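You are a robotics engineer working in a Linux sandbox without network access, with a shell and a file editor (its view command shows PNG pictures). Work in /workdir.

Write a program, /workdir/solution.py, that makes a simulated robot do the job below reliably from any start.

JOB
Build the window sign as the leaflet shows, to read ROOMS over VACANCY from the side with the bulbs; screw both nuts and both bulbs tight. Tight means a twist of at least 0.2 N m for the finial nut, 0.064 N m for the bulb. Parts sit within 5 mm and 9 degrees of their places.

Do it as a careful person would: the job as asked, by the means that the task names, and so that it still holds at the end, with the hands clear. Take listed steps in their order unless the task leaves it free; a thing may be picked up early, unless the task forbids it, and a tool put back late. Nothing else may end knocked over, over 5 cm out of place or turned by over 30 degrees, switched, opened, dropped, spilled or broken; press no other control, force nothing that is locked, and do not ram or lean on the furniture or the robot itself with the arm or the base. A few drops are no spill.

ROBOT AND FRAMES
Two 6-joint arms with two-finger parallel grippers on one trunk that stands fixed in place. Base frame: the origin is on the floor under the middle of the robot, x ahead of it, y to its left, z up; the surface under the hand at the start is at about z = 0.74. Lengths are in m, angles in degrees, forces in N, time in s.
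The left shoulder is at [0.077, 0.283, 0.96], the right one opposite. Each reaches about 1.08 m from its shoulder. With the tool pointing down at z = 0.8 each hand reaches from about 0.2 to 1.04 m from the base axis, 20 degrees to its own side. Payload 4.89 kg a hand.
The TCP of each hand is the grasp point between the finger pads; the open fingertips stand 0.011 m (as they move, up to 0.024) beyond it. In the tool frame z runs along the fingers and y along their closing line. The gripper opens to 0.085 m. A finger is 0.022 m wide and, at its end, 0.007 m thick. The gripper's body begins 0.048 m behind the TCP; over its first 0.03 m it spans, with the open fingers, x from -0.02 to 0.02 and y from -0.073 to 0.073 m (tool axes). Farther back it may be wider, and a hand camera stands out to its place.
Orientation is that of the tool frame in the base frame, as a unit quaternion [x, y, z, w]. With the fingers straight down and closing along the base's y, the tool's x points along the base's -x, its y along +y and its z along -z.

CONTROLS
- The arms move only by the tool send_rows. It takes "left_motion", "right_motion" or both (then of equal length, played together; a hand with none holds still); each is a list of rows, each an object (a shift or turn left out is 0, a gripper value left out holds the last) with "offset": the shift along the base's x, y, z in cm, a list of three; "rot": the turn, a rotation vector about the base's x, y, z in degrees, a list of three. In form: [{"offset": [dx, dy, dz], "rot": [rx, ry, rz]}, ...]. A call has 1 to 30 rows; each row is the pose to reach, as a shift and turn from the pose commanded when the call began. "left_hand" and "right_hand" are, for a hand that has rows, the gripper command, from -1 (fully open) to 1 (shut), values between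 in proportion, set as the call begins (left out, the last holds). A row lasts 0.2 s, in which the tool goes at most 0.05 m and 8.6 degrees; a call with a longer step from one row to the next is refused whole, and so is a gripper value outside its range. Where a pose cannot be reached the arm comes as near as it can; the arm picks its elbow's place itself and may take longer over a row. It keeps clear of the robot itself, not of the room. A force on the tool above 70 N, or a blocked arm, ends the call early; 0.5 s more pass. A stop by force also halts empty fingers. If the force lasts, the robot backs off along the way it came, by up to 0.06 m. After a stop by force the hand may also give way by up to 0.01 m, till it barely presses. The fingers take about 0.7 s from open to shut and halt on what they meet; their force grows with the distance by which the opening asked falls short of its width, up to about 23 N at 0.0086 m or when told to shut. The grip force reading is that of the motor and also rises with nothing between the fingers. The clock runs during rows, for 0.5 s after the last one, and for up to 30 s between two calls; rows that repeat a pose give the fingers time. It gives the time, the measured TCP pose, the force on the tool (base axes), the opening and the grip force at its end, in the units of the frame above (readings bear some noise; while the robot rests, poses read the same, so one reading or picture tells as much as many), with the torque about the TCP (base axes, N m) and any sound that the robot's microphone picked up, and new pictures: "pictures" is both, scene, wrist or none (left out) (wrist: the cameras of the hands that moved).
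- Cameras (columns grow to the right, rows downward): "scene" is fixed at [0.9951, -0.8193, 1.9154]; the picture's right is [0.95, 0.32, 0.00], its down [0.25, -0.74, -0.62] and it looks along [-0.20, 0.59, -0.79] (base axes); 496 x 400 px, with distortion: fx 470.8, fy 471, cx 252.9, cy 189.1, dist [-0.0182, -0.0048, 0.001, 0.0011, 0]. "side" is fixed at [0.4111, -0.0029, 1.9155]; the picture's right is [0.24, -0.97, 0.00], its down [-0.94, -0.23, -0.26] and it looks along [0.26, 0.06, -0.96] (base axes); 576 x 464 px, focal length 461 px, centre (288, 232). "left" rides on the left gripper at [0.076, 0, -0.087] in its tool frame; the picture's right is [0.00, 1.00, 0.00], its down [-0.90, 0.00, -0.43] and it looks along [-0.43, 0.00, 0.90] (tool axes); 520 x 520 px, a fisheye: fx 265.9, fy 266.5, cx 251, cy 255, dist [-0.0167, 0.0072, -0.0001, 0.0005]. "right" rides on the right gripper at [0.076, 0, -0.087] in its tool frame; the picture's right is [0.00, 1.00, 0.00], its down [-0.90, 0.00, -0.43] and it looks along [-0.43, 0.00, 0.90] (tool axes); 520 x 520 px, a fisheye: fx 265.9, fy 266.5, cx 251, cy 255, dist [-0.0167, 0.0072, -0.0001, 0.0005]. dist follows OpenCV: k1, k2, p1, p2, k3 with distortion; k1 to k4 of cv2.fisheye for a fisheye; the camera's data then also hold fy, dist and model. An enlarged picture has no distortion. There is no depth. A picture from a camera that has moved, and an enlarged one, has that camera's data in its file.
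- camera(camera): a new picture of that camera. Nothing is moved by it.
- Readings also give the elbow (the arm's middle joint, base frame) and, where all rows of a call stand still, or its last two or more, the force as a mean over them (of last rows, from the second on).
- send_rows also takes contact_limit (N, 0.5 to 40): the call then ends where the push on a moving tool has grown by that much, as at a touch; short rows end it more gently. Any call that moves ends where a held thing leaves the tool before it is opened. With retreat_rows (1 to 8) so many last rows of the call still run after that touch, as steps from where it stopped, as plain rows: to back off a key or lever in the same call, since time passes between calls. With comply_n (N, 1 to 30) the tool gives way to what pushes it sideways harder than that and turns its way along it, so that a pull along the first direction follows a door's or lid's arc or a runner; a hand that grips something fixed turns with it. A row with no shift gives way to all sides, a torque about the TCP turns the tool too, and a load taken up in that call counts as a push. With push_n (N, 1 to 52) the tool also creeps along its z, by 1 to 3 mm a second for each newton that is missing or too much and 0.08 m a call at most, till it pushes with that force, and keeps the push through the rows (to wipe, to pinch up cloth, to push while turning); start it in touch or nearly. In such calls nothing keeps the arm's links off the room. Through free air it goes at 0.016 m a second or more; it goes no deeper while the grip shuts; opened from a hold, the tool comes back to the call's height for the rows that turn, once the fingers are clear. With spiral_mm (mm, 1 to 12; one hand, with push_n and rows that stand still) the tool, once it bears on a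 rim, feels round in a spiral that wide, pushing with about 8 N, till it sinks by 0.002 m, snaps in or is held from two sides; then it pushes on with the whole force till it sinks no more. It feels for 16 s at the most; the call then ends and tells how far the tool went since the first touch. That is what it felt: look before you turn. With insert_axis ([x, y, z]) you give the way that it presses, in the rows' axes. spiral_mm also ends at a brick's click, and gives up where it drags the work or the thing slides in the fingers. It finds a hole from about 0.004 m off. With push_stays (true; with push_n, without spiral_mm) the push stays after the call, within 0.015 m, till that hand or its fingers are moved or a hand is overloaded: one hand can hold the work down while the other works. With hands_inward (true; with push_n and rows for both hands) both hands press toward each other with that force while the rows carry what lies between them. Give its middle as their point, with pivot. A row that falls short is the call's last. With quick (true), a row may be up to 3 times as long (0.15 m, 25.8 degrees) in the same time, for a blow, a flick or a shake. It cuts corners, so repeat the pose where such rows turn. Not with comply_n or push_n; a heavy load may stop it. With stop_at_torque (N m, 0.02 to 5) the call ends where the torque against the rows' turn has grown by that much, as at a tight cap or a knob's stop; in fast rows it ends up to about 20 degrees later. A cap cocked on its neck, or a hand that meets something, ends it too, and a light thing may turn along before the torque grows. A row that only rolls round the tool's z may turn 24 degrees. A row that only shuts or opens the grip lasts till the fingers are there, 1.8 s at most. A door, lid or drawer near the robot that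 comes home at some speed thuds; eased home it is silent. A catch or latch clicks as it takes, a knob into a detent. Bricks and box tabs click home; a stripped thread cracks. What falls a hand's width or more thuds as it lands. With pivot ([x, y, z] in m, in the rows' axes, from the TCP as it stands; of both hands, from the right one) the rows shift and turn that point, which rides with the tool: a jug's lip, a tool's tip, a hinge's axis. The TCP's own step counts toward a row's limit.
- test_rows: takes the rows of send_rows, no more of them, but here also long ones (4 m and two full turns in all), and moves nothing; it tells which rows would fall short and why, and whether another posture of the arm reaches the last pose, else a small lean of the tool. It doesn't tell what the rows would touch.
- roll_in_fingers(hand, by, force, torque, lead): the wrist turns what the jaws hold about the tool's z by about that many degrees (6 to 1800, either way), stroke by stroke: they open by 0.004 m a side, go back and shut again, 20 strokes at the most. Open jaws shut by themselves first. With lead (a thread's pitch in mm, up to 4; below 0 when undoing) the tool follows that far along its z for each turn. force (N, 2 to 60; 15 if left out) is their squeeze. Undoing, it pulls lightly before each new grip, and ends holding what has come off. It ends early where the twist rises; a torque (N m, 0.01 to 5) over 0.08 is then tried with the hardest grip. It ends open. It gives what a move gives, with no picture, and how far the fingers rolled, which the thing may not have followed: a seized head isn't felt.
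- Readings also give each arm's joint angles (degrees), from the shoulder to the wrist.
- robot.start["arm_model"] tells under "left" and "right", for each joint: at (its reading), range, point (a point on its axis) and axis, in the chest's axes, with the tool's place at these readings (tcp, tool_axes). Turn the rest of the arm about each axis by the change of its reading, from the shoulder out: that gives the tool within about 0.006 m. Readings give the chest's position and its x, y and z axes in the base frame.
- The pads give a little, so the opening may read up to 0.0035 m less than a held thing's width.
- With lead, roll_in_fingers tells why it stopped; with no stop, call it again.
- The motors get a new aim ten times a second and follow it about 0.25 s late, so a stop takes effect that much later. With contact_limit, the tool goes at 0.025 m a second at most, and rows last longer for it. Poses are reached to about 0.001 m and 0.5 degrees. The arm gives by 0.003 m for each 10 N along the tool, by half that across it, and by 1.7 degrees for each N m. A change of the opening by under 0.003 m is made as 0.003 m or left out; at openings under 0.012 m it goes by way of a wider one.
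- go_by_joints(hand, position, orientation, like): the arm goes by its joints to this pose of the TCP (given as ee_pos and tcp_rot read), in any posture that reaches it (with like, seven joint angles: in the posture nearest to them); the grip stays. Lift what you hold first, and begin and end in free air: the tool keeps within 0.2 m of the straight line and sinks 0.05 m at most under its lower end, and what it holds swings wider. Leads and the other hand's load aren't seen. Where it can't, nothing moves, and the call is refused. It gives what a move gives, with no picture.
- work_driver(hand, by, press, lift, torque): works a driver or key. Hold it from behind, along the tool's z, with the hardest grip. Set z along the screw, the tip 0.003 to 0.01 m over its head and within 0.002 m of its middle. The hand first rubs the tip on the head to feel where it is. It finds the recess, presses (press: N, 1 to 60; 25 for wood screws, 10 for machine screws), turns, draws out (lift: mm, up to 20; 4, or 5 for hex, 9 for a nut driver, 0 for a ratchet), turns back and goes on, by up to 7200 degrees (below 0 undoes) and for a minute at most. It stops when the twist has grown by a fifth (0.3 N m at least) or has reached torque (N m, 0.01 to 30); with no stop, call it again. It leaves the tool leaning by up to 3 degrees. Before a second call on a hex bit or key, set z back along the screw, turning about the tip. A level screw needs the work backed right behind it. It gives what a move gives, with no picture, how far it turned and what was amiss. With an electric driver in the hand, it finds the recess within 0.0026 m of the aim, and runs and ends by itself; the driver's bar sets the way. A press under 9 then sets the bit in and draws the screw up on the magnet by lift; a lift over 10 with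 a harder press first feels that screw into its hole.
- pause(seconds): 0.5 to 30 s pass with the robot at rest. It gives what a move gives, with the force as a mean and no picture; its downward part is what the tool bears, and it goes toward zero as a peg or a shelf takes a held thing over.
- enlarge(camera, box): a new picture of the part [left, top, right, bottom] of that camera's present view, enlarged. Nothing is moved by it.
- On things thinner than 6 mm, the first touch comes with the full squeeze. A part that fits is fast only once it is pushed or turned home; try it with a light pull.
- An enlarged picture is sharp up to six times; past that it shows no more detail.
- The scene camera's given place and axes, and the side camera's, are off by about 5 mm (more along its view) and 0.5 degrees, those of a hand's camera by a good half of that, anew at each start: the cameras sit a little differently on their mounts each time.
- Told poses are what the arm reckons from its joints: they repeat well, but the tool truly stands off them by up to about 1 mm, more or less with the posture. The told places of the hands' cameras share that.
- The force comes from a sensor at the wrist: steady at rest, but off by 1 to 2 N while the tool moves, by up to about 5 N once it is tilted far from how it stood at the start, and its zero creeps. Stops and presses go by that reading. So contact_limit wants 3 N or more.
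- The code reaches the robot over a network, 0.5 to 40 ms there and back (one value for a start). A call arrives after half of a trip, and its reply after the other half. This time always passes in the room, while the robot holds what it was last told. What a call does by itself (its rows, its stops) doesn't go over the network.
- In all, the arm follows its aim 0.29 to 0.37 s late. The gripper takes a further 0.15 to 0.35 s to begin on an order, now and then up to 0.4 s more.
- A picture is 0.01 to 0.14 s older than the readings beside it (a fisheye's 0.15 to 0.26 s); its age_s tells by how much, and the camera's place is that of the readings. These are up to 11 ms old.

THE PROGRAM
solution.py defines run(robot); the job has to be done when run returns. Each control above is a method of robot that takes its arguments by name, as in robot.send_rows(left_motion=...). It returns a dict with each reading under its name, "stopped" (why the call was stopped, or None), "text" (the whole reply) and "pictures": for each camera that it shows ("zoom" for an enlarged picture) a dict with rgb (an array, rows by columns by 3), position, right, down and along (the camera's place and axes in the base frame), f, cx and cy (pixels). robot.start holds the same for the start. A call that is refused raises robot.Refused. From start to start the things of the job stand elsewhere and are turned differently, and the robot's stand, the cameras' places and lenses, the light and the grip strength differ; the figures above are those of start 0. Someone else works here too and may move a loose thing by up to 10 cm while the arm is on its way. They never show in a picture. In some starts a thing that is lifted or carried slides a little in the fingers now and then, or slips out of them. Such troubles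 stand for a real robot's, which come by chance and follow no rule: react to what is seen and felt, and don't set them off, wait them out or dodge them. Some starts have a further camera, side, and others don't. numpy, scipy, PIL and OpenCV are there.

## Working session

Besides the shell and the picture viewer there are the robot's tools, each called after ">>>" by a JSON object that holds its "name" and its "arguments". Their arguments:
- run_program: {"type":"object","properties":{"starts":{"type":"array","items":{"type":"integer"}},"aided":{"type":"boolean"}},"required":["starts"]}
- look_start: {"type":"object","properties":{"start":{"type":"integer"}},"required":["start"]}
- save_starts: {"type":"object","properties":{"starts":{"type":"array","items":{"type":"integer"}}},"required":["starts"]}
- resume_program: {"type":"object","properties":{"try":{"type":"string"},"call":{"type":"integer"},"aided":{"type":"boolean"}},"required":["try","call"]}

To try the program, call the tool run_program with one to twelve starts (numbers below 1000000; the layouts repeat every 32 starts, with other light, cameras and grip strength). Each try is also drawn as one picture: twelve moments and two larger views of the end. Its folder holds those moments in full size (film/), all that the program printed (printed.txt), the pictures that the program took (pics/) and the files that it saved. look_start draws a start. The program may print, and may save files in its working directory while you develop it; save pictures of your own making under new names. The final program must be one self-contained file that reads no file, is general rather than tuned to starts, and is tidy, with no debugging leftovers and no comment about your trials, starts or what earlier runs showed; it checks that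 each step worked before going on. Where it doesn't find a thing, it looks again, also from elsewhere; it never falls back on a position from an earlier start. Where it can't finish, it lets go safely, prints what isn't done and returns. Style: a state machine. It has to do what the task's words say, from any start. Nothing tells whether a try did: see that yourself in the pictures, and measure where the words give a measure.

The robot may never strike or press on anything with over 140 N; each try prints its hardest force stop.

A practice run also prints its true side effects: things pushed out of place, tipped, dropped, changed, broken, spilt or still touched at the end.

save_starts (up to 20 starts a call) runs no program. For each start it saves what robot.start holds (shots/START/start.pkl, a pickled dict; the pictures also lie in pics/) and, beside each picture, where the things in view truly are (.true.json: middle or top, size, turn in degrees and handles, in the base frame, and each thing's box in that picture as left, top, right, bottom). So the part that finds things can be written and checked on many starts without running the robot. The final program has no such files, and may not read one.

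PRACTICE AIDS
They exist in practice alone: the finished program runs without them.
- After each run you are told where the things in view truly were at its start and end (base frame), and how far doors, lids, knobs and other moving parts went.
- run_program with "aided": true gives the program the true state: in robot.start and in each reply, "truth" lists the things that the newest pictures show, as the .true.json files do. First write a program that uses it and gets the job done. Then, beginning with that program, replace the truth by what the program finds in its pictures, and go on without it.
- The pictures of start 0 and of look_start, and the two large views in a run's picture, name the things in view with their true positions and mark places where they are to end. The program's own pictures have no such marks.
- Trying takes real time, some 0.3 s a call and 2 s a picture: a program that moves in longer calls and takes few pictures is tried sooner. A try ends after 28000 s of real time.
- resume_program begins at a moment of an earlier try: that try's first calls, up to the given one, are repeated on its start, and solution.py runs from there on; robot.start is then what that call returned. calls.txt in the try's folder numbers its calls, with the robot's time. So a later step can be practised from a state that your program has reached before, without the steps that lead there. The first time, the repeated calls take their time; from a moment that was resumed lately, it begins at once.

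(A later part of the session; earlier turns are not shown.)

>>> {"name": "run_program", "arguments": {"starts": [34,35,36,37,38,39], "aided": true}}

```text
start 34: the program ran to its end; ended at 1869 s after 769 calls; force stops 0; side effects: none; picture: runs/024_start34/film.png
truly, at the start (base frame, m): sign foot middle [0.66, -0.083, 0.803], turned 88.0 degrees; letter v tile middle [0.662, 0.315, 0.772], turned -166.0 degrees; letter a tile middle [0.766, 0.026, 0.772], turned 108.0 degrees; letter c tile middle [0.835, 0.299, 0.772], turned -176.0 degrees; letter a tile middle [0.87, 0.013, 0.772], turned 160.0 degrees; letter n tile middle [0.498, 0.331, 0.772], turned 7.0 degrees; letter c tile middle [0.499, 0.265, 0.772], turned -70.0 degrees; letter y tile middle [0.778, 0.159, 0.772], turned -1.0 degrees; top rail middle [0.541, -0.051, 0.75], turned -92.0 degrees; rooms board middle [0.814, -0.398, 0.786], turned -97.0 degrees; pillar middle [0.482, -0.26, 0.773], turned 117.0 degrees; pillar middle [0.598, -0.326, 0.773], turned -147.0 degrees; finial nut middle [0.478, -0.069, 0.754], turned 41.0 degrees; bulb middle [0.479, -0.425, 0.752], turned -136.0 degrees; finial nut middle [0.885, -0.127, 0.754], turned 71.0 degrees; bulb middle [0.54, -0.364, 0.752], turned 8.0 degrees
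truly, at the end (base frame, m): sign foot middle [0.659, -0.082, 0.803], turned 88.0 degrees; letter v tile middle [0.635, -0.216, 0.8], turned 88.0 degrees; letter a tile middle [0.636, -0.172, 0.8], turned 88.0 degrees; letter c tile middle [0.643, 0.008, 0.8], turned 88.0 degrees; letter a tile middle [0.64, -0.082, 0.8], turned 88.0 degrees; letter n tile middle [0.641, -0.036, 0.8], turned 88.0 degrees; letter c tile middle [0.638, -0.127, 0.8], turned 88.0 degrees; letter y tile middle [0.644, 0.054, 0.8], turned 88.0 degrees; top rail middle [0.638, -0.081, 0.844], turned -92.0 degrees; rooms board middle [0.639, -0.08, 0.883], turned 88.0 degrees; pillar middle [0.632, -0.264, 0.801], turned 48.0 degrees; pillar middle [0.644, 0.1, 0.801], turned -49.0 degrees; finial nut middle [0.633, -0.263, 0.868], turned 0.0 degrees; bulb middle [0.697, 0.099, 0.794], turned -44.0 degrees; finial nut middle [0.645, 0.1, 0.868], turned 75.0 degrees; bulb middle [0.685, -0.265, 0.794], turned 76.0 degrees
[769] The sign is built.
real 1059 calls 769 pics 225

start 35: the program ran to its end; ended at 1254 s after 573 calls; force stops 0; side effects: none; picture: runs/024_start35/film.png
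truly, at the start (base frame, m): sign foot middle [0.793, -0.078, 0.803], turned -94.0 degrees; letter v tile middle [0.842, 0.404, 0.772], turned 125.0 degrees; letter a tile middle [0.69, 0.193, 0.772], turned -9.0 degrees; letter c tile middle [0.683, 0.24, 0.772], turned 157.0 degrees; letter a tile middle [0.963, 0.069, 0.772], turned -135.0 degrees; letter n tile middle [0.86, 0.317, 0.772], turned -90.0 degrees; letter c tile middle [0.899, 0.106, 0.772], turned 112.0 degrees; letter y tile middle [0.699, 0.354, 0.772], turned 164.0 degrees; top rail middle [0.541, -0.17, 0.75], turned 90.0 degrees; rooms board middle [0.822, -0.421, 0.786], turned -96.0 degrees; pillar middle [0.904, -0.369, 0.773], turned 158.0 degrees; pillar middle [0.609, -0.392, 0.773], turned -25.0 degrees; finial nut middle [0.659, -0.146, 0.754], turned -66.0 degrees; bulb middle [0.625, -0.212, 0.752], turned 106.0 degrees; finial nut middle [0.667, -0.01, 0.754], turned -58.0 degrees; bulb middle [0.716, -0.384, 0.752], turned -175.0 degrees
truly, at the end (base frame, m): sign foot middle [0.793, -0.078, 0.803], turned -95.0 degrees; letter v tile middle [0.822, 0.055, 0.8], turned -95.0 degrees; letter a tile middle [0.819, 0.01, 0.8], turned -94.0 degrees; letter c tile middle [0.816, -0.034, 0.8], turned -95.0 degrees; letter a tile middle [0.837, 0.273, 0.747], turned -14.0 degrees; letter n tile middle [0.808, -0.124, 0.8], turned -94.0 degrees; letter c tile middle [0.804, -0.169, 0.8], turned -94.0 degrees; letter y tile middle [0.801, -0.214, 0.8], turned -95.0 degrees; top rail middle [0.541, -0.17, 0.75], turned 90.0 degrees; rooms board middle [0.822, -0.421, 0.786], turned -96.0 degrees; pillar middle [0.904, -0.369, 0.773], turned 158.0 degrees; pillar middle [0.609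, -0.392, 0.773], turned -25.0 degrees; finial nut middle [0.659, -0.146, 0.754], turned -66.0 degrees; bulb middle [0.746, -0.257, 0.794], turned 123.0 degrees; finial nut middle [0.667, -0.01, 0.754], turned -58.0 degrees; bulb middle [0.775, 0.106, 0.794], turned -69.0 degrees
[439] approach: stopped in row 11 (left hand): the held thing left the tool; the commanded pose is now the measured one
[456] plan: the tile cannot be reached
[472] plan: the tile cannot be reached
[488] plan: the tile cannot be reached
[509] plan: the tile cannot be reached
[525] plan: the tile cannot be reached
[541] plan: the tile cannot be reached
[557] plan: the tile cannot be reached
[573] plan: the tile cannot be reached
[573] halted
real 651 calls 573 pics 194

start 36: the program ran to its end; ended at 1759 s after 695 calls; force stops 0; side effects: none; picture: runs/024_start36/film.png
truly, at the start (base frame, m): sign foot middle [0.771, 0.01, 0.803], turned -90.0 degrees; letter v tile middle [0.878, 0.211, 0.772], turned 12.0 degrees; letter a tile middle [0.53, 0.308, 0.772], turned 162.0 degrees; letter c tile middle [0.671, 0.134, 0.772], turned 18.0 degrees; letter a tile middle [0.706, 0.524, 0.772], turned -18.0 degrees; letter n tile middle [0.627, 0.555, 0.772], turned -26.0 degrees; letter c tile middle [0.908, 0.442, 0.772], turned 163.0 degrees; letter y tile middle [0.603, 0.156, 0.772], turned -179.0 degrees; top rail middle [0.533, 0.049, 0.75], turned -87.0 degrees; rooms board middle [0.869, -0.347, 0.786], turned -104.0 degrees; pillar middle [0.524, -0.422, 0.773], turned 174.0 degrees; pillar middle [0.569, -0.252, 0.773], turned 135.0 degrees; finial nut middle [0.63, -0.301, 0.754], turned -46.0 degrees; bulb middle [0.712, -0.563, 0.752], turned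 50.0 degrees; finial nut middle [0.578, -0.314, 0.754], turned 104.0 degrees; bulb middle [0.774, -0.287, 0.752], turned 148.0 degrees
truly, at the end (base frame, m): sign foot middle [0.77, 0.01, 0.803], turned -91.0 degrees; letter v tile middle [0.791, 0.145, 0.8], turned -91.0 degrees; letter a tile middle [0.79, 0.1, 0.8], turned -90.0 degrees; letter c tile middle [0.789, -0.08, 0.8], turned -91.0 degrees; letter a tile middle [0.79, 0.01, 0.8], turned -90.0 degrees; letter n tile middle [0.789, -0.035, 0.8], turned -90.0 degrees; letter c tile middle [0.79, 0.056, 0.8], turned -91.0 degrees; letter y tile middle [0.788, -0.124, 0.8], turned -90.0 degrees; top rail middle [0.79, 0.01, 0.844], turned -91.0 degrees; rooms board middle [0.791, 0.01, 0.883], turned -91.0 degrees; pillar middle [0.789, -0.171, 0.801], turned -99.0 degrees; pillar middle [0.792, 0.192, 0.801], turned 114.0 degrees; finial nut middle [0.792, 0.192, 0.868], turned -89.0 degrees; bulb middle [0.737, -0.171, 0.794], turned 123.0 degrees; finial nut middle [0.789, -0.172, 0.868], turned 97.0 degrees; bulb middle [0.74, 0.193, 0.794], turned -179.0 degrees
[695] The sign is built.
real 991 calls 695 pics 204

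start 37: the program ran to its end; ended at 1859 s after 734 calls; force stops 0; side effects: none; picture: runs/024_start37/film.png
truly, at the start (base frame, m): sign foot middle [0.768, 0.06, 0.803], turned -90.0 degrees; letter v tile middle [0.603, 0.257, 0.772], turned -87.0 degrees; letter a tile middle [0.639, 0.135, 0.772], turned -105.0 degrees; letter c tile middle [0.534, 0.414, 0.772], turned 137.0 degrees; letter a tile middle [0.918, 0.157, 0.772], turned -102.0 degrees; letter n tile middle [0.684, 0.538, 0.772], turned 158.0 degrees; letter c tile middle [0.868, 0.363, 0.772], turned 124.0 degrees; letter y tile middle [0.918, 0.225, 0.772], turned -180.0 degrees; top rail middle [0.535, -0.026, 0.75], turned 86.0 degrees; rooms board middle [0.881, -0.229, 0.786], turned -98.0 degrees; pillar middle [0.969, -0.347, 0.773], turned 63.0 degrees; pillar middle [0.915, -0.057, 0.773], turned 151.0 degrees; finial nut middle [0.632, -0.182, 0.754], turned 71.0 degrees; bulb middle [0.654, -0.426, 0.752], turned -103.0 degrees; finial nut middle [0.598, -0.445, 0.754], turned 4.0 degrees; bulb middle [0.617, -0.014, 0.752], turned -54.0 degrees
truly, at the end (base frame, m): sign foot middle [0.767, 0.06, 0.803], turned -90.0 degrees; letter v tile middle [0.787, 0.194, 0.8], turned -90.0 degrees; letter a tile middle [0.786, 0.06, 0.8], turned -90.0 degrees; letter c tile middle [0.787, 0.105, 0.8], turned -90.0 degrees; letter a tile middle [0.787, 0.15, 0.8], turned -90.0 degrees; letter n tile middle [0.787, 0.015, 0.8], turned -90.0 degrees; letter c tile middle [0.787, -0.03, 0.8], turned -90.0 degrees; letter y tile middle [0.787, -0.075, 0.8], turned -90.0 degrees; top rail middle [0.788, 0.06, 0.844], turned 90.0 degrees; rooms board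 middle [0.788, 0.06, 0.883], turned -90.0 degrees; pillar middle [0.788, 0.242, 0.801], turned 73.0 degrees; pillar middle [0.788, -0.122, 0.801], turned -15.0 degrees; finial nut middle [0.787, 0.242, 0.868], turned 94.0 degrees; bulb middle [0.735, -0.122, 0.794], turned -161.0 degrees; finial nut middle [0.787, -0.122, 0.868], turned 28.0 degrees; bulb middle [0.735, 0.242, 0.794], turned 110.0 degrees
[734] The sign is built.
real 1012 calls 734 pics 210

start 38: the program ran to its end; ended at 1782 s after 711 calls; force stops 0; side effects: none; picture: runs/024_start38/film.png
truly, at the start (base frame, m): sign foot middle [0.839, -0.058, 0.803], turned -93.0 degrees; letter v tile middle [0.727, 0.167, 0.772], turned 22.0 degrees; letter a tile middle [0.738, 0.042, 0.772], turned 127.0 degrees; letter c tile middle [0.596, 0.342, 0.772], turned 46.0 degrees; letter a tile middle [0.719, 0.443, 0.772], turned -120.0 degrees; letter n tile middle [0.747, 0.329, 0.772], turned 129.0 degrees; letter c tile middle [0.677, 0.044, 0.772], turned -85.0 degrees; letter y tile middle [0.582, 0.459, 0.772], turned 163.0 degrees; top rail middle [0.601, -0.09, 0.75], turned -91.0 degrees; rooms board middle [0.869, -0.43, 0.786], turned -86.0 degrees; pillar middle [0.668, -0.195, 0.773], turned -41.0 degrees; pillar middle [0.581, -0.385, 0.773], turned -116.0 degrees; finial nut middle [0.708, -0.313, 0.754], turned -136.0 degrees; bulb middle [0.614, -0.523, 0.752], turned -69.0 degrees; finial nut middle [1.041, -0.315, 0.754], turned -55.0 degrees; bulb middle [0.656, -0.38, 0.752], turned -153.0 degrees
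truly, at the end (base frame, m): sign foot middle [0.839, -0.058, 0.803], turned -93.0 degrees; letter v tile middle [0.865, 0.076, 0.8], turned -92.0 degrees; letter a tile middle [0.858, -0.058, 0.8], turned -93.0 degrees; letter c tile middle [0.861, -0.014, 0.8], turned -93.0 degrees; letter a tile middle [0.863, 0.032, 0.8], turned -93.0 degrees; letter n tile middle [0.857, -0.103, 0.8], turned -93.0 degrees; letter c tile middle [0.854, -0.148, 0.8], turned -93.0 degrees; letter y tile middle [0.851, -0.193, 0.8], turned -93.0 degrees; top rail middle [0.86, -0.058, 0.844], turned -93.0 degrees; rooms board middle [0.86, -0.058, 0.883], turned -93.0 degrees; pillar middle [0.868, 0.123, 0.801], turned -70.0 degrees; pillar middle [0.85, -0.24, 0.801], turned -172.0 degrees; finial nut middle [0.85, -0.24, 0.868], turned -146.0 degrees; bulb middle [0.816, 0.126, 0.794], turned -158.0 degrees; finial nut middle [0.868, 0.123, 0.868], turned -38.0 degrees; bulb middle [0.798, -0.238, 0.794], turned 130.0 degrees
[711] The sign is built.
real 980 calls 711 pics 203

start 39: the program ran to its end; ended at 1937 s after 763 calls; force stops 0; side effects: none; picture: runs/024_start39/film.png
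truly, at the start (base frame, m): sign foot middle [0.822, -0.061, 0.803], turned -90.0 degrees; letter v tile middle [0.922, -0.039, 0.772], turned -52.0 degrees; letter a tile middle [0.942, 0.147, 0.772], turned 92.0 degrees; letter c tile middle [0.941, 0.255, 0.772], turned -2.0 degrees; letter a tile middle [1.018, 0.216, 0.772], turned 127.0 degrees; letter n tile middle [0.581, 0.276, 0.772], turned 34.0 degrees; letter c tile middle [0.705, 0.142, 0.772], turned 23.0 degrees; letter y tile middle [0.606, 0.458, 0.772], turned 104.0 degrees; top rail middle [0.609, -0.094, 0.75], turned -92.0 degrees; rooms board middle [0.839, -0.411, 0.786], turned -76.0 degrees; pillar middle [0.942, -0.327, 0.773], turned -117.0 degrees; pillar middle [0.937, -0.256, 0.773], turned -82.0 degrees; finial nut middle [0.71, -0.028, 0.754], turned -149.0 degrees; bulb middle [0.685, -0.506, 0.752], turned -173.0 degrees; finial nut middle [0.93, -0.197, 0.754], turned 18.0 degrees; bulb middle [0.674, -0.231, 0.752], turned -170.0 degrees
truly, at the end (base frame, m): sign foot middle [0.821, -0.061, 0.803], turned -90.0 degrees; letter v tile middle [0.841, 0.074, 0.8], turned -91.0 degrees; letter a tile middle [0.84, 0.029, 0.8], turned -90.0 degrees; letter c tile middle [0.841, -0.017, 0.8], turned -90.0 degrees; letter a tile middle [0.84, -0.062, 0.8], turned -90.0 degrees; letter n tile middle [0.841, -0.106, 0.8], turned -90.0 degrees; letter c tile middle [0.84, -0.151, 0.8], turned -90.0 degrees; letter y tile middle [0.841, -0.196, 0.8], turned -90.0 degrees; top rail middle [0.841, -0.061, 0.844], turned -90.0 degrees; rooms board middle [0.842, -0.061, 0.883], turned -90.0 degrees; pillar middle [0.841, 0.12, 0.801], turned -109.0 degrees; pillar middle [0.841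, -0.243, 0.801], turned -152.0 degrees; finial nut middle [0.841, -0.243, 0.868], turned 169.0 degrees; bulb middle [0.79, 0.121, 0.794], turned -58.0 degrees; finial nut middle [0.842, 0.121, 0.868], turned -60.0 degrees; bulb middle [0.789, -0.243, 0.794], turned 115.0 degrees
[763] The sign is built.
real 1040 calls 763 pics 219
```

```bash
cd /workdir && python sm.py 024
```

```text
== 024_start34 @750 p216 t1817 r1023 check_sign board 
   @143 p41 approach bulb | sight foot [1.99 -3.12 0.29] 0.12 0.95
   @386 p121 approach tile A | regard [0.23 -0 3.87] [0.19 -0.24 -0.08] 0.75 0.86 13.50
        " | glance [-0.84 0.03 -1.44] [-0 0.24 0] 0.98 31.23 0.23 T[-0.2 -0.2 -0.4] 89/0
   @483 p158 insert rail | lowered 27.09
        " | lowered 17.89
        " | lowered 7.59
        " | lowered 3.69
   @683 p197 insert board | lowered 10.71
        " | lowered 3.11
   @700 p200 approach board | glance [-0.57 -0.47 1.69] [0.03 0.37 0.02] 0.97 46.27 0.46 T[-0.2 -1.1 0.2] 88/0
   @708 p204 insert board | peck 1 [-0.3 -0.77 -18.29] [0.09 -0.04 -0.22]
        " | lowered 8.96
        " | lowered 2.26
        " | regard [-0.49 -0.18 -3.86] [-0.09 0.98 0.03] 0.75 0.91 8.10
   @726 p207 approach board | glance [-0.33 -0.09 2.49] [0.02 -1.24 0.01] 0.94 33.95 1.24 T[0.4 -1.3 0.2] 89/1
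   @734 p211 insert board | peck 2 [0.92 0.93 -17.39] [0.36 -0 0.41]
        " | lowered 6.53
   @750 p216 check_sign board | gauge left pillar [-0.21 2.43 94.76] [-6.02 -1.13 -3.01] 0.41
        " | gauge left pillar [-0.09 2.29 91.59] [-5.89 -1.44 9.09] 0.45
        " | gauge right pillar [-8.9 3.6 81.51] [7.09 -24.55 -2.68] 0.47
== 024_start35 @573 p194 t1254 r651 recover tile 
   @237 p66 approach tile A | regard [0.23 0.09 5.68] [-0.6 -1.4 -0.02] 0.72 0.97 13.70
        " | glance [-0.59 -0.54 0.13] [0 0.39 -0] 0.91 30.71 1.33 T[1.6 -0.5 0.6] -94/1
   @353 p111 plan tile | plan left None 46.06 pick (21.96,[-0 -0 0]) place [857 435 740] (-0.00,[0 -0 0]) [0 0 34]
   @407 p128 plan tile A | plan left None 72.09 pick (134.64,[-21.35 -21.08 0]) place [857 435 740] (-60.00,[25.98 15 -0]) [0 4 27.07]
   @438 p136 approach tile A | SOUND (heard: thud)
        " | TRUE 439 letter a tile [841 293 772] -14.00 8
        " | !! approach: stopped in row 11 (left hand): the held thing left the tool; the commanded pose is now the measured one
   @439 p136 recover tile A | TRUE 440 letter a tile [837 273 747] -14.00 90
        " | short of tile (([831 249 778],0.22),([825 262 772],0.19),([701 547 778],0.16),([684 548 778],0.12),([1122 111 778],0.03),([1080 52
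   @456 p143 plan tile | !! plan: the tile cannot be reached
   @472 p150 plan tile | !! plan: the tile cannot be reached
   @488 p157 plan tile | !! plan: the tile cannot be reached
   @509 p166 plan tile | !! plan: the tile cannot be reached
   @525 p173 plan tile | !! plan: the tile cannot be reached
   @541 p180 plan tile | !! plan: the tile cannot be reached
   @557 p187 plan tile | !! plan: the tile cannot be reached
   @573 p194 plan tile | !! plan: the tile cannot be reached
   @573 p194 recover tile | !! halted
== 024_start36 @686 p200 t1738 r981 check_sign board 
   @669 p195 insert board | lowered 2.64
== 024_start37 @725 p206 t1837 r1000 check_sign board 
   @205 p53 plan tile | plan left None 1.25 pick (-43.21,[0 -0 0]) place [632 -15 740] (-30.00,[0 -0 0]) [0 0 36]
   @452 p140 insert pillar | lowered 85.92
   @486 p151 insert pillar | lowered 86.69
        " | lowered 4.29
== 024_start38 @702 p199 t1760 r969 check_sign board 
   @211 p56 insert tile Y | lowered 7.07
   @430 p133 insert pillar | lowered 86.67
   @494 p155 insert rail | lowered 18.73
   @685 p194 insert board | lowered 1.51
== 024_start39 @754 p215 t1916 r1031 check_sign board 
   @142 p40 approach bulb | sight foot [-0.34 3.93 0.1] 0.01 0.97
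   @237 p63 pick tile Y | regard [1.06 -0.07 14.65] [0.04 13.88 -0.08] 0.71 0.82 13.70
   @246 p65 set_down tile Y | gone ((tile,[606 458 772]))
   @425 p128 plan tile | plan left None 27.97 pick (126.71,[-24.05 -17.93 0]) place [755 480 740] (30.00,[-15 25.98 0]) [-4 0 37.07]
   @493 p149 insert pillar | lowered 86.21
```

```bash
cd /workdir && sed -n '/^@407/,/^@488/p' runs/024_start35/log.txt | cut -c1-260; echo; sed -n '/^@237/,/^@275/p' runs/024_start39/log.txt | cut -c1-200
```

```text
@407 p128 t948 r492 plan tile A
  plan left None 72.09 pick (134.64,[-21.35 -21.08 0]) place [857 435 740] (-60.00,[25.98 15 -0]) [0 4 27.07]
@407 p128 t948 r492 pick tile A
  refit tile [963.31 67.71 771.74] [0.06 -0.23 -0.27] [-0 0 0.06] 0.96 T[0.4 -1.5 -0.5] -135/0
  shut 40.20 [0.33 0.26 -0.09] [-1.1 0.7 2.9] 42.80
  regard [-0.39 0.12 -1.09] [-0 -0.11 -0] 0.97 0.97 40.20
@416 p130 t964 r499 deliver tile A
@416 p130 t964 r499 set_down tile A
  regard [0.04 0.03 -0.2] [-0 -0.01 0.02] 0.97 0.97 40.20
@426 p132 t985 r509 choose tile A
@426 p132 t985 r509 examine tile A
  refit tile [857 435 772] [0.93 -1.69 -0.41] [-0 -0 0.23] 0.95 T[-0.1 -0.7 -0.4] 30/0
  read A [0 0 0] 0.85 0.07
@430 p134 t991 r512 plan tile A
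  plan left tile A 12.77 pick (30.23,[-0 -0 0]) place [812.57 -80.39 767.27] (-94.54,[-0.03 0.01 0]) [0 0 36]
@430 p134 t991 r513 pick tile A
  refit tile [857.93 433.31 771.59] [-0.42 0.41 -0.53] [-0 -0 0.13] 0.98 T[-0.5 -0.3 -0.9] 30/0
  shut 13.70 [-0.01 0.18 -0.25] [-0.6 -0.6 -0.1] 42.90
  regard [-0.07 0.92 -1.1] [0.2 -0.07 -0.03] 0.97 0.97 13.70
@438 p136 t1003 r518 deliver tile A
@438 p136 t1003 r518 approach tile A
  vantage [0 120 80]
  SOUND (heard: thud)
  TRUE 439 letter a tile [841 293 772] -14.00 8
!! approach: stopped in row 11 (left hand): the held thing left the tool; the commanded pose is now the measured one
@439 p136 t1006 r520 recover tile A
  TRUE 440 letter a tile [837 273 747] -14.00 90
  gone ()
  short of tile (([831 249 778],0.22),([825 262 772],0.19),([701 547 778],0.16),([684 548 778],0.12),([1122 111 778],0.03),([1080 521 772],0.00),([1093 537 778],0.00))
  found tile [836.47 272.12 746.05] [14.58 119.91 119.91] 0.88
@450 p140 t1028 r550 choose tile A
@450 p140 t1028 r550 examine tile 
  refit tile [836.47 272.12 746.05] [0.48 0.31 0.55] [-0.35 -0.23 -0.04] 0.98 T[-0.1 -0.6 -0.4] -14/90
  read A [0 0 0] 0.00 0.00
  refit tile [836.94 272.43 746.6] [-0.07 -0.06 0.07] [-0.1 -0.07 0] 0.98 T[-0.1 -0.6 -0.3] -14/90
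  read A [0 0 0] 0.00 0.00
@456 p143 t1050 r558 plan tile 
!! plan: the tile cannot be reached
@456 p143 t1050 r559 recover tile 
  gone ()
@466 p147 t1072 r568 choose tile 
@466 p147 t1072 r568 examine tile 
  refit tile [836.87 272.37 746.67] [0.15 0.3 0.07] [-0.05 -0.01 0.01] 0.98 T[0 -0.3 -0.3] -14/90
  read A [0 0 0] 0.00 0.00
  refit tile [837.02 272.67 746.74] [0.01 0.01 -0.07] [0.05 0.08 -0] 0.98 T[0 -0.3 -0.3] -14/90
  read A [0 0 0] 0.00 0.00
@472 p150 t1078 r572 plan tile 
!! plan: the tile cannot be reached
@472 p150 t1078 r573 recover tile 
  gone ()
@482 p154 t1100 r582 choose tile 
@482 p154 t1100 r582 examine tile 
  refit tile [837.03 272.68 746.67] [-0.05 -0.17 -0.11] [-0.2 -0.22 0] 0.98 T[-0 -0.5 -0.4] -14/90
  read A [0 0 0] 0.00 0.00
  refit tile [836.98 272.51 746.56] [-0.01 -0.04 -0.03] [0.09 0.03 0] 0.98 T[-0 -0.5 -0.5] -14/90
  read A [0 0 0] 0.00 0.00
@488 p157 t1106 r585 plan tile 

@237 p63 t706 r377 plan tile Y
  plan left tile Y 47.95 pick (-76.22,[43.7 10.72 -0]) place [841.9 -196.42 767.79] (89.89,[-45.01 0.1 0]) [2.83 0 41.17]
@237 p63 t706 r377 pick tile Y
  refit tile [606.1 458.06 771.46] [0.18 -0.43 0.05] [-0 0 0.1] 0.97 T[0.3 -0.4 -0.5] 104/0
  shut 13.70 [-0.08 0.47 0.47] [-0.6 0.5 0] 38.00
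  regard [1.06 -0.07 14.65] [0.04 13.88 -0.08] 0.71 0.82 13.70
@246 p65 t721 r383 deliver tile Y
@246 p65 t721 r383 set_down tile Y
  regard [-0.01 0.05 -0.01] [0.02 -0 -0.02] 0.84 0.84 13.70
  gone ((tile,[606 458 772]))
  found tile [613.74 423.44 771.96] [-0 -0 103.76] 0.95
@262 p70 t750 r396 choose tile Y
@262 p70 t750 r396 examine tile 
  refit tile [613.74 423.44 771.96] [0.38 0.39 -0.48] [0 0 -0.38] 0.88 T[0.1 -0.2 -0.5] 103/0
  read Y [0 0 0] 0.67 0.17
@267 p72 t760 r400 plan tile Y
  plan left tile Y 47.88 pick (-76.62,[43.78 10.41 -0]) place [841.9 -196.42 767.79] (89.89,[-45.01 0.1 0]) [2.83 0 41.17]
@267 p72 t760 r400 pick tile Y
  refit tile [614.12 423.84 771.49] [-0 -0.32 -0.17] [0 0 0.07] 0.97 T[0.1 -0.5 -0.7] 103/0
  shut 13.70 [-0.22 0.01 0.26] [-0.6 1 -0.1] 37.70
  regard [0.6 -0.24 -0.03] [-0.04 -0.04 0.01] 0.91 0.91 13.70
@276 p74 t775 r405 deliver tile Y
@276 p74 t775 r405 approach tile Y
  vantage [40 40 80]
  regard [0.02 0.07 -0.12] [-0.02 0.03 0.03] 0.95 0.95 13.70
  sight foot [-0.26 0.41 -0.01] 0.03 0.93
@281 p76 t786 r411 insert tile Y
  regard [0.22 -0.03 -0.43] [-0.02 0.1 0.02] 0.95 0.95 13.70
  square 0.11
  regard [0.15 0 -0.27] [-0.03 0.06 0.03] 0.94 0.94 13.70
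  sight foot [0.01 0.11 0.03] 0.01 0.93
  peck 0 [-0.39 0.42 -16.36] [-0.17 0.18 0.07]
  lowered 0.03 [0.08 -0.2] [-0.08 0.15 0.11] [-0.7 -0.5 0.8] [0.25 -0.02 0.02]
  regard [0.09 0.01 -0.13] [-0.02 0.03 0.02] 0.95 0.95 13.70
  height 0.59
@290 p79 t796 r416 inspect tile Y
  gauge tile Y [0.7 0.42 -0.4] [0.04 0.08 -0.03] 0.87
@295 p81 t807 r424 choose tile Y
@295 p81 t807 r424 examine tile 
  refit tile [704.97 142.84 771.97] [0.13 0.01 -0.64] [0 -0 -0.47] 0.91 T[0.1 0.8 -0.7] 23/0
  read C [0 0 0] 0.66 0.22
@300 p83 t823 r429 plan tile C
  plan right tile C 2.19 pick (22.91,[0 -0 0]) place [841.81 -150.89 767.8] (-90.07,[-0.01 0.01 0]) [0 0 36]
@300 p83 t823 r429 pick tile C
  refit tile [705.1 142.85 771.33] [-0 -0.47 0.4] [0 0 0.02] 0.98 T[0.1 0.4 -0.3] 23/0
  shut 13.70 [0 0.03 0.28] [0.6 0.7 -0.4] 38.00
  regard [0.04 0.82 0.33] [0.31 -0.16 -0.04] 0.97 0.97 13.70
@310 p85 t842 r436 deliver tile C
@310 p85 t842 r436 approach tile C
  vantage [40 -80 80]
  regard [0.03 -0.02 0] [0.04 -0.06 0.04] 0.97 0.97 13.70
  sight foot [-0.06 0.25 0.04] -0.02 0.88
@314 p87 t849 r441 insert tile C
  regard [0.15 0 0.04] [-0 0.03 0.04] 0.96 0.96 13.70
  square -0.11
  regard [0.05 0.02 -0.01] [-0 0.02 0.03] 0.95 0.95 13.70
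  sight foot [-0.05 0 -0] 0.02 0.87
  peck 0 [-0.08 0.23 -17.33] [0.05 0.44 -0.21]
  lowered 0.35 [0.33 -0.28] [-0.02 0.35 -0.11] [0.9 0.9 -1.4] [-0.15 0.13 0.01]
  regard [-0.12 0 -0.11] [0 0.03 0.02] 0.93 0.93 13.70
  height 1.19
@323 p90 t859 r448 inspect tile C
  gauge tile C [0.87 -0.01 0.26] [0.95 0.41 -0.16] 0.87
@326 p92 t864 r451 choose tile C
@326 p92 t864 r451 examine tile 
  refit tile [922.55 -38.84 772] [0.4 -0.1 -0.22] [0 -0 -0.26] 0.98 T[0.9 0.1 -0.2] -52/0
  read V [0 0 0] 0.69 0.08
@332 p94 t876 r455 plan tile V
  plan left tile V 76.74 pick (128.53,[-23.47 -18.69 0]) place [841.98 74.35 767.8] (89.93,[-30.01 0.04 0]) [-2 0 47.46]
@332 p94 t876 r456 pick tile V
  refit tile [922.95 -38.94 771.77] [-0.8 0.46 0.29] [0 -0 0.02] 0.97 T[0.1 0.5 0.1] -52/0
  shut 13.70 [-0.01 0.16 -0.21] [-1.2 -0.9 1.3] 38.00
  regard [0.04 -0.1 -0.32] [-0.01 0.03 0.01] 0.89 0.89 13.70
@342 p96 t898 r463 deliver tile V
@342 p96 t898 r463 approach tile V
  vantage [40 80 80]
  regard [0.06 0.07 -0.23] [-0.01 -0.01 0.04] 0.94 0.94 13.70
  sight foot [-0.48 -0.51 -0.08] 0.02 0.90
@346 p98 t904 r467 insert tile V
  regard [0.12 -0.05 -0.23] [-0.02 -0.01 0.02] 0.94 0.94 13.70
  square 0.06
  regard [0.05 0 -0.09] [-0.02 -0 0.03] 0.94 0.94 13.70
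  sight foot [0.65 0.05 0.08] 0.15 0.84
  peck 0 [0.01 0.32 -16.13] [-0.12 0.36 -0.18]
  lowered 0.05 [-0.28 -0.02] [-0.18 0.34 -0.04] [-1.6 0.2 0.7] [0.13 -0.09 0.08]
  regard [0.03 0.01 -0.04] [-0.02 0 0.03] 0.96 0.96 13.70
  height 0.74
@355 p101 t914 r473 inspect tile V
  gauge tile V [-0.13 -0.04 -0.5] [0.38 -0 -0.63] 0.94
@358 p103 t918 r476 choose tile V
@358 p103 t918 r476 examine tile 
  refit tile [941.43 255.78 771.97] [-0.01 -0.22 -0.71] [-0 -0 -0.1] 0.95 T[0.4 0.6 -0.7] -2/0
  read C [0 0 0] 0.66 0.19
@363 p105 t929 r480 plan tile C
  plan left tile C 10.58 pick (-2.07,[-0 -0 0]) place [841.91 -16.05 767.81] (-89.91,[-0.01 0.01 0]) [0 0 36]
@363 p105 t929 r480 pick tile C
  refit tile [941.42 255.56 771.26] [0.06 0.55 -0.57] [-0 -0 -0.07] 0.94 T[0.5 1.1 -1.3] -2/0
  shut 13.70 [0.02 -0.51 0.02] [-1 0.6 0.6] 37.50
  regard [-0.08 1.26 -1.21] [0.16 0.12 0.08] 0.97 0.97 13.70
@371 p107 t941 r485 deliver tile C
@371 p107 t941 r485 approach tile C
  vantage [0 80 80]
  regard [0.36 -0.01 -0.66] [0.08 -0.15 0.07] 0.97 0.97 13.70
  sight foot [0.21 0.02 0.05] -0.04 0.76
@375 p109 t948 r490 insert tile C
  regard [0.17 -0.04 -0.14] [0.07 -0.19 0.06] 0.98 0.98 13.70
  square 0.39
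  regard [0.07 0 -0.09] [0.03 -0.13 0.02] 0.97 0.97 13.70
  sight foot [0.22 -0 0.1] 0.04 0.75
  peck 0 [-0.19 0.24 -16.26] [-0.27 0.16 0.25]
  lowered -0.07 [0.29 0.14] [-0.13 0.06 0.39] [-0.5 0.4 0.1] [-0.05 -0.07 0.01]
  regard [0.05 -0.01 -0.02] [-0.01 0.01 0.01] 0.96 0.96 13.70
  height 0.26
@384 p112 t958 r496 inspect tile C
  gauge tile C [0.05 0.03 -1.7] [-0.09 -0.13 0.17] 0.93
@387 p114 t963 r498 choose tile C
@387 p114 t963 r498 examine tile 
  refit tile [942.2 146.84 771.98] [-0.06 0.56 -0.26] [0 0 0.01] 0.99 T[0.1 0.4 -0.3] 92/0
  read A [0 0 0] 0.78 0.12
@392 p116 t972 r503 plan tile A
  plan left tile A 40.96 pick (92.24,[-14.99 -0.58 0]) place [842.26 28.97 767.95] (-89.91,[14.99 0.03 -0]) [-1.04 0 40.14]
@392 p116 t972 r503 pick tile A
  refit tile [942.13 147.4 771.72] [-0.45 0 -0.24] [0 -0 0.05] 0.98 T[-0.3 0.4 -0.5] 92/0
  shut 13.70 [0.33 -0.05 0.23] [-0.7 0.4 0.9] 37.40
  regard [-0.09 1.11 -0.62] [0.37 0.06 0.08] 0.98 0.98 13.70
@401 p118 t989 r511 deliver tile A
@401 p118 t989 r511 approach tile A
  vantage [-40 0 80]
  regard [0.13 0.01 -0.35] [0.03 0.03 0.01] 0.98 0.98 13.70
  sight foot [-0.59 -0.04 -0] -0.07 0.85
@406 p120 t1001 r520 insert tile A
  regard [0.02 0.02 0.15] [-0.04 -0.08 0.01] 0.97 0.97 13.70
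  square 0.25
  regard [-0.01 -0.02 0.29] [-0.03 -0 0] 0.97 0.97 13.70
  sight foot [-0.26 0.02 -0.04] -0.08 0.84
  peck 0 [-0.17 0.73 -15.82] [-0.24 0.02 0.37]
  lowered -0.40 [0.11 0.15] [-0.28 -0.08 0.25] [-1 0.4 -0.3] [-0.04 -0.14 0.02]
  regard [-0.01 0.01 -0.44] [-0 0.04 -0] 0.96 0.96 13.70
  height 0.40
@415 p123 t1011 r526 inspect tile A
  gauge tile A [-0.42 -0.06 -1.5] [-0.18 -0.19 0.29] 0.91
@418 p125 t1016 r529 choose tile A
@418 p125 t1016 r529 examine tile 
  refit tile [1017.33 215.36 771.97] [0.48 -0.21 -0.02] [0 0 -0.14] 0.97 T[-0.2 -0.9 -0.1] 127/0
  read A [0 0 0] 0.00 0.00
  refit tile [1017.8 215.15 771.95] [-0.28 0.21 -0.8] [0 0 0.01] 0.98 T[-0.5 -0.6 -0.8] 127/0
  read A [0 0 0] 0.00 0.00
@425 p128 t1028 r535 plan tile 
  plan left None 27.97 pick (126.71,[-24.05 -17.93 0]) place [755 480 740] (30.00,[-15 25.98 0]) [-4 0 37.07]
@425 p128 t1028 r535 pick tile 
  refit tile [1017.52 215.36 771.15] [-0.08 0.14 -0.04] [0 0 -0.02] 0.97 T[-0.6 -0.5 -0.9] 127/0
  shut 13.70 [0.14 0.31 0.03] [-1.2 -0.8 0.7] 38.50
  regard [0.14 1.09 -0.57] [0.08 0 0.08] 0.83 0.83 13.70
@435 p130 t1048 r544 deliver tile 
@435 p130 t1048 r544 set_down tile 
  regard [0.17 0.07 -0.32] [0.03 -0.03 -0.04] 0.95 0.95 13.70
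@445 p132 t1065 r554 choose tile 
@445 p132 t1065 r554 examine tile 
  refit tile [755 480 772] [0.53 -0.75 -0.52] [0 0 0.42] 0.93 T[-0.5 0.2 -0.5] 30/0
  read A [0 0 0] 0.86 0.07
@449 p134 t1071 r558 plan tile A
  plan left tile A 22.51 pick (30.42,[7.6 -12.93 0]) place [841.56 -61.1 767.92] (-90.05,[-15.01 0.02 0]) [1.04 0 40.14]
@449 p134 t1071 r558 pick tile A
  refit tile [755.53 479.25 771.48] [-0.29 0.39 -0.46] [-0 -0 0.07] 0.98 T[-0.8 0.6 -1] 30/0
  shut 13.70 [-0.13 -0.62 0.09] [-1 -0.7 0.6] 37.90
  regard [-0.37 1.23 -1.33] [0.17 -0 0.09] 0.98 0.98 13.70
@457 p136 t1084 r564 deliver tile A
@457 p136 t1084 r564 approach tile A
  vantage [-160 -40 80]
  regard [0.22 -0.06 -0.34] [0.13 -0.05 0.02] 0.97 0.97 13.70
  sight foot [-0.06 0.87 -0.12] -0.02 0.81
@462 p138 t1093 r571 insert tile A
  regard [0.32 0.01 -0.16] [0 -0.04 0.06] 0.96 0.96 13.70
  square -0.28
  regard [0.11 -0.02 -0.04] [0.01 -0.03 0.03] 0.93 0.93 13.70
  sight foot [0.34 -0.28 -0.27] -0.05 0.82
  peck 0 [-0.06 -0.05 -15.72] [-0.26 -0.11 -0.22]
  lowered -0.55 [-0.22 -0.08] [-0.2 -0.1 -0.29] [-0.5 -0.1 0.7] [0.12 -0.05 0.03]
  regard [-0.07 -0.02 -0.06] [0 -0.01 0] 0.89 0.89 13.70
  height 0.70
@471 p141 t1103 r577 inspect tile A
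  gauge tile A [0.87 -0.37 -1.25] [-0.46 -0.3 -0.2] 0.87
@475 p143 t1109 r580 choose tile A
@475 p143 t1109 r580 examine pillar 
  refit pillar [937.29 -256.58 772.92] [-0.53 0.24 0.01] [-0 0 -0] 0.87 T[-0.2 -0.3 -0.1] -82/0
@481 p145 t1122 r587 plan pillar 
  plan right right pillar 17.09 pick (6.78,[-0 0 0]) place [841.48 -242.54 767.56] (86.85,[-0.01 0.01 0]) [0 0 40]
@481 p145 t1122 r591 pick pillar 
  refit pillar [936.76 -256.33 772.93] [0.05 -0.26 -0.56] [-0 0 0] 0.87 T[-0.2 -0.6 -0.6] -82/0
  shut 20.90 [-0.01 -0.21 0.25] [0.5 0.2 -0.7] 38.00
  regard [0.2 -0.09 -0.04] [0.2 -0.17 0] 0.87 0.87 20.90
@489 p147 t1136 r596 deliver pillar 
@489 p147 t1136 r596 approach pillar 
  vantage [0 0 40]
  regard [0.06 -0.01 -0.1] [0.06 -0.04 0] 0.86 0.86 20.90
  sight foot [-0.1 -0.95 0.02] 0.08 0.88
@493 p149 t1142 r600 insert pillar 
  regard [0.06 0.04 -0.14] [0 -0 0] 0.86 0.86 20.90
  square -0.11
  regard [-0.06 -0.02 0.06] [0 -0.02 0] 0.84 0.84 20.90
  sight foot [-0.24 0.03 -0.02] 0.10 0.92
  peck 0 [-0.4 0.24 -106.19] [-0.15 -0.08 -0.26]
  lowered 86.21 [-0.47 -0.26] [-0.17 -0.09 -0.11] [0.6 0.2 -0.1] [-0.03 0.13 0]
  lowered 0.11 [-0.27 0.44] [-0.17 -0.09 -0.11] [0.7 0.8 -0.4] [-0.13 0.07 0]
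  regard [0.04 0.02 0] [-0.06 0.01 -0] 0.83 0.83 20.90
  height 0.14
@506 p152 t1160 r609 inspect pillar 
  gauge right pillar [0.62 -0.31 0.22] [0.06 0 0] 0.79
@509 p154 t1165 r612 choose pillar 
@509 p154 t1165 r612 examine pillar 
  refit pillar [943.22 -327.91 772.89] [-0.46 -0.02 -0.11] [-0 -0 -0.01] 0.87 T[0.8 -0.9 -0.2] -117/0
@513 p156 t1171 r616 plan pillar 
  plan right left pillar 43.44 pick (-101.50,[29.4 -5.98 0]) place [841.29 120.61 767.52] (-92.94,[29.95 -1.53 0]) [-2 0 40.54]
@513 p156 t1171 r618 pick pillar 
  refit pillar [942.76 -327.93 772.78] [0.15 1.1 0.39] [-0 0 -0.01] 0.94 T[0.9 0.2 0.2] -117/0
  shut 20.90 [0.23 0.06 -0.5] [1.5 1.5 -1.3] 37.70
  regard [0.38 -0.02 -0.25] [0.06 -0.16 0.03] 0.96 0.96 20.90
@521 p158 t1186 r624 deliver pillar 
@521 p158 t1186 r624 approach pillar 
  vantage [0 -40 40]
  regard [0.09 -0.02 -0.12] [0.03 -0.01 0.02] 0.94 0.94 20.90
  sight foot [0.48 0.63 0.03] -0.02 0.71
@525 p160 t1191 r627 insert pillar 
  regard [0.02 -0.01 -0.02] [0.02 0.01 0.01] 0.95 0.95 20.90
  square 0.24
  regard [-0 -0.01 0.01] [0.01 0.01 0] 0.95 0.95 20.90
  sight foot [-0.04 0.11 -0.01] -0.01 0.73
  peck 0 [-0.22 -0.12 -106.23] [0.27 0.1 0.23]
  lowered 1.07 [0.42 0.21] [0.21 -0 0.24] [1.2 2.6 2.2] [-0.3 0.19 0.08]
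  regard [-0.05 -0 0.05] [-0.01 -0.08 -0.01] 0.95 0.95 20.90
  height 1.10
@535 p163 t1206 r634 inspect pillar 
  gauge left pillar [0.66 0.74 1.66] [1.47 -0.9 -0] 0.66
@539 p165 t1212 r637 choose pillar 
@539 p165 t1212 r637 examine rail 
  refit rail [608.91 -94.95 749.86] [-0.24 0.71 -0.19] [0 -0 -0.11] 0.99 T[-0.3 -0.2 -0.3] -92/0
@543 p167 t1218 r641 plan rail 
  plan right rail 2.88 pick (87.65,[0 -0 0]) place [841.95 -60.66 833.55] (90.04,[-0.01 0.01 0]) [0 0 2]
@543 p167 t1218 r641 pick rail 
  refit rail [608.67 -94.24 749.67] [0.52 -0.11 -0.84] [0 0 -0.01] 0.99 T[0.2 -0.4 -1.2] -92/0
  shut 31.90 [-0.19 0.46 -0.03] [0.5 0.9 -0.6] 37.90
  regard [0.45 0 0.27] [-0.01 -0.16 0.07] 0.97 0.97 31.90
@551 p169 t1231 r648 deliver rail 
@551 p169 t1231 r648 approach rail 
  vantage [80 -200 40]
  regard [-0.1 0.07 0.97] [-0 -0.25 -0.08] 0.91 0.91 31.90
  sight foot [-0.62 -0.96 -0.06] -0.02 0.78
@555 p171 t1237 r652 insert rail 
  regard [0.05 -0.03 0.44] [-0 0.05 0.04] 0.97 0.97 31.90
  square 0.11
  regard [0.02 0.01 0.14] [-0 0.06 0] 0.98 0.98 31.90
  sight foot [0.08 -0.03 -0.02] -0.02 0.84
  peck 0 [-0.07 0.13 -39.39] [-0.15 0.22 0.05]
  lowered -0.20 [0.49 0.07] [-0.04 0.09 0.11] [1 0.3 -2.4] [-0.05 0.15 0]
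  regard [-0.01 0.02 -0.13] [-0.01 0.08 -0.03] 0.95 0.95 31.90
  height 1.71
@564 p174 t1250 r659 inspect rail 
  gauge rail [-0.37 0.29 0.22] [0.44 0.02 0.09] 0.95
@567 p176 t1254 r661 choose rail 
@567 p176 t1254 r661 examine nut 
  refit nut [710.37 -28.29 754.3] [0.01 -0.01 0.09] [0 -0 0.02] 0.93 T[0.4 -0.3 0.4] -149/0
@571 p178 t1260 r665 plan nut 
  plan right right nut 8.12 pick (26.12,[0 -0 0]) place [841.42 -243.66 860.79] (2.95,[-0.01 0.01 0]) [0 0 7]
@571 p178 t1260 r666 pick nut 
  refit nut [710.38 -28.3 754.38] [0.01 -0.13 -0.17] [0 0 -0] 0.87 T[0.4 -0.4 0.2] -149/0
  shut 25.70 [0.31 0.53 -0.45] [1.1 0.2 -0.8] 37.90
  regard [0.2 -0.06 -0.11] [0 0.05 -0] 0.93 0.93 25.70
@579 p180 t1273 r671 deliver nut 
@579 p180 t1273 r671 approach nut 
  vantage [0 -80 40]
  regard [0.15 -0.01 -0.26] [-0 -0.08 -0] 0.96 0.96 25.70
  sight foot [0.25 -0.02 -0.04] -0.04 0.79
@583 p182 t1278 r675 insert nut 
  regard [0.23 0.01 1.08] [0 -0.16 0] 0.95 0.95 25.70
  square 0.19
  regard [-0.18 0.03 0.25] [0 -0.09 0] 0.92 0.92 25.70
  sight foot [0.07 0.04 -0.02] -0.02 0.78
  peck 0 [-0.22 -0.55 -12.13] [0.16 0.13 0.21]
  lowered 0.14 [0.15 0.55] [0.23 0.26 0.19] [0.7 1.1 -1.3] [-0.12 0.16 0.01]
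  regard [0.04 -0.03 0.17] [0.01 -0.15 0] 0.94 0.94 25.70
  height 0.67
@592 p185 t1288 r680 inspect nut 
  gauge right nut [0.21 -0.23 8.8] [-0.03 0.17 -0] 0.89
@595 p187 t1290 r682 choose nut 
@595 p187 t1290 r682 tighten nut 
  refit nut [841.34 -243.88 876.52] [0.15 -0.01 -0.35] [-0 -0 -0.04] 0.97 T[0.5 -0.9 0.2] -176/0
  screw right 360 220
  rolled 2220.00 7.00 the twist at the wrist rose to the torque asked for 39.10 [0.29 0.26 0.04] (-9.87,[0.01 0.11 -0])
  gauge right nut [0.06 -0.35 0.85] [-2.02 0.25 -0] 0.75
@644 p190 t1554 r842 choose nut 
@644 p190 t1554 r842 examine nut 
  refit nut [930.44 -197.47 754.27] [-0.55 0.2 0.08] [-0 0 0.04] 0.92 T[-0.1 -0.3 0.4] 18/0
@650 p192 t1569 r848 plan nut 
  plan right left nut 60.91 pick (-64.06,[13.49 6.56 -0]) place [842.07 120.33 860.7] (-121.02,[12.85 -7.72 0]) [0 0 7]
@650 p192 t1569 r849 pick nut 
  refit nut [929.89 -197.27 754.35] [-0.04 0.22 0.16] [0 0 0.04] 0.90 T[-0.1 -0 0.5] 18/0
  shut 26.90 [-0.39 0.06 -0.02] [0.7 1.6 -0.5] 38.40
  regard [0.58 -0.03 -0.05] [0.01 0.01 0] 0.96 0.96 26.90
@658 p194 t1581 r854 deliver nut 
@658 p194 t1581 r854 approach nut 
  vantage [-80 40 80]
  regard [0.03 0.01 -0.05] [0.01 -0.02 0] 0.96 0.96 26.90
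  sight foot [0.14 0.49 0.01] 0.01 0.79
@662 p196 t1587 r858 insert nut 
  regard [0.02 0 -0.01] [0.01 -0.01 0] 0.96 0.96 26.90
  square -0.00
  regard [-0.16 0.02 0.27] [0.01 -0.04 0] 0.88 0.88 26.90
  sight foot [-0.45 0.02 0.01] -0.05 0.65
  peck 0 [0.27 0.6 -12.41] [0.04 0.18 -0.04]
  lowered 0.95 [0.08 -0.17] [0.05 0.12 -0] [0.7 1.6 -0.7] [-0.21 0.14 0.01]
  regard [0.04 -0.01 -0.22] [-0 0.03 -0] 0.94 0.94 26.90
  height 1.46
@671 p199 t1597 r863 inspect nut 
  gauge left nut [0.14 0.49 8.2] [0.27 0.65 -0] 0.92
@675 p201 t1603 r866 choose nut 
@675 p201 t1603 r866 tighten nut 
  refit nut [842.35 120.66 875.91] [-0.65 0.58 -0.1] [-0 0 0.02] 0.92 T[-0.3 0.2 -0.2] -40/0
  screw left 360 220
  rolled 2151.00 61.00 the twist at the wrist rose to the torque asked for 39.10 [0.47 -0.32 -0.55] (-96.89,[0.16 -0.01 0])
  gauge left nut [0.4 0.8 -0.28] [0.25 -0.72 0] 0.87
@724 p204 t1866 r1005 choose nut 
@724 p204 t1866 r1005 examine board 
  refit board [839.8 -411.54 785.96] [-0.1 0.05 0.01] [0 -0 -0.01] 0.95 T[0.7 -0.5 -0] -76/0
  board side -0.03 0.04
@729 p206 t1879 r1010 plan board 
  plan right board 4.04 pick (-76.34,[0 0 -0]) place [841.21 -60.22 843.65] (-90.01,[0.01 -0.43 0]) [0 0 46]
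@729 p206 t1879 r1011 pick board 
  refit board [839.7 -411.5 785.98] [0.15 0.3 -0.38] [0 -0 0.07] 0.98 T[0.8 -0.2 -0.4] -76/0
  shut 7.90 [0.16 -0.1 -0.16] [2.1 0.9 -1.1] 38.10
  regard [0.42 0 0.16] [-0.02 0.01 -0.03] 0.96 0.96 7.90
@738 p208 t1894 r1017 deliver board 
@738 p208 t1894 r1017 approach board 
  vantage [-40 120 40]
  regard [0.11 -0.08 0.38] [-0.04 -0.06 0] 0.94 0.94 7.90
  sight rail [0.43 -0.99 -0.24] 0.02 0.95
@742 p210 t1901 r1021 insert board 
  regard [0.06 0.1 0.06] [-0 -0.02 -0.05] 0.95 0.95 7.90
  square -0.10
  regard [0.03 0.03 -0.14] [0 0.09 0.02] 0.96 0.96 7.90
  sight rail [0.21 0.01 -0.24] 0.06 0.97
  peck 0 [1.07 0.26 -18.2] [0.09 0.08 -0.08]
  lowered 0.52 [0.1 0.39] [-0.08 0.03 -0.1] [1.3 1.4 -0.5] [-0.27 0.19 0]
  regard [-0.02 0.01 -0.21] [0 0.16 0.01] 0.96 0.96 7.90
  height 1.29
@751 p213 t1911 r1028 inspect board 
  gauge board [0 0.66 1.45] [-0.79 -0.02 -0.11] 0.97
@754 p215 t1916 r1031 choose board 
@754 p215 t1916 r1031 check_sign board 
  gauge left bulb [1.16 0.63 1.58] [0.05 0.59 0] 0.93
  gauge tile V [0.76 0.35 -0.31] [0.17 0.2 0.14] 0.93
  gauge tile A [0.66 0.07 -0.29] [0.12 -0.04 0.05] 0.97
  gauge tile C [0.74 0.02 -0.98] [0.24 -0.16 -0.05] 0.89
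  gauge tile A [0.83 -0.23 -0.27] [0.23 -0.25 -0.05] 0.92
  gauge left pillar [1.31 0.49 -0.64] [2.22 0.47 -0] 0.89
  gauge rail [0.45 0.75 0.41] [-0.36 0.1 0.23] 0.93
  gauge left nut [0.91 0.69 1.22] [0.82 0 0] 0.90
  gauge board [-0.06 0.65 2.04] [-0.37 -0.11 -0.08] 0.91
  gauge right bulb [0.98 0.89 1.64] [-0.09 0.06 -0] 0.82
  gauge tile N [0.25 -0.09 -0.97] [0.09 -0.8 -0.01] 0.63
  gauge tile C [1.26 0.11 0.42] [-0.01 -0.1 0.06] 0.97
  gauge tile Y [0.93 -0.16 -1.01] [0.19 0.03 -0.08] 0.85
  gauge right pillar [0.85 -0.1 1.64] [-0.4 -0.53 -0] 0.87
  gauge right nut [0.62 1.44 0.79] [0.95 -0.24 -0] 0.83
!! The sign is built.
```

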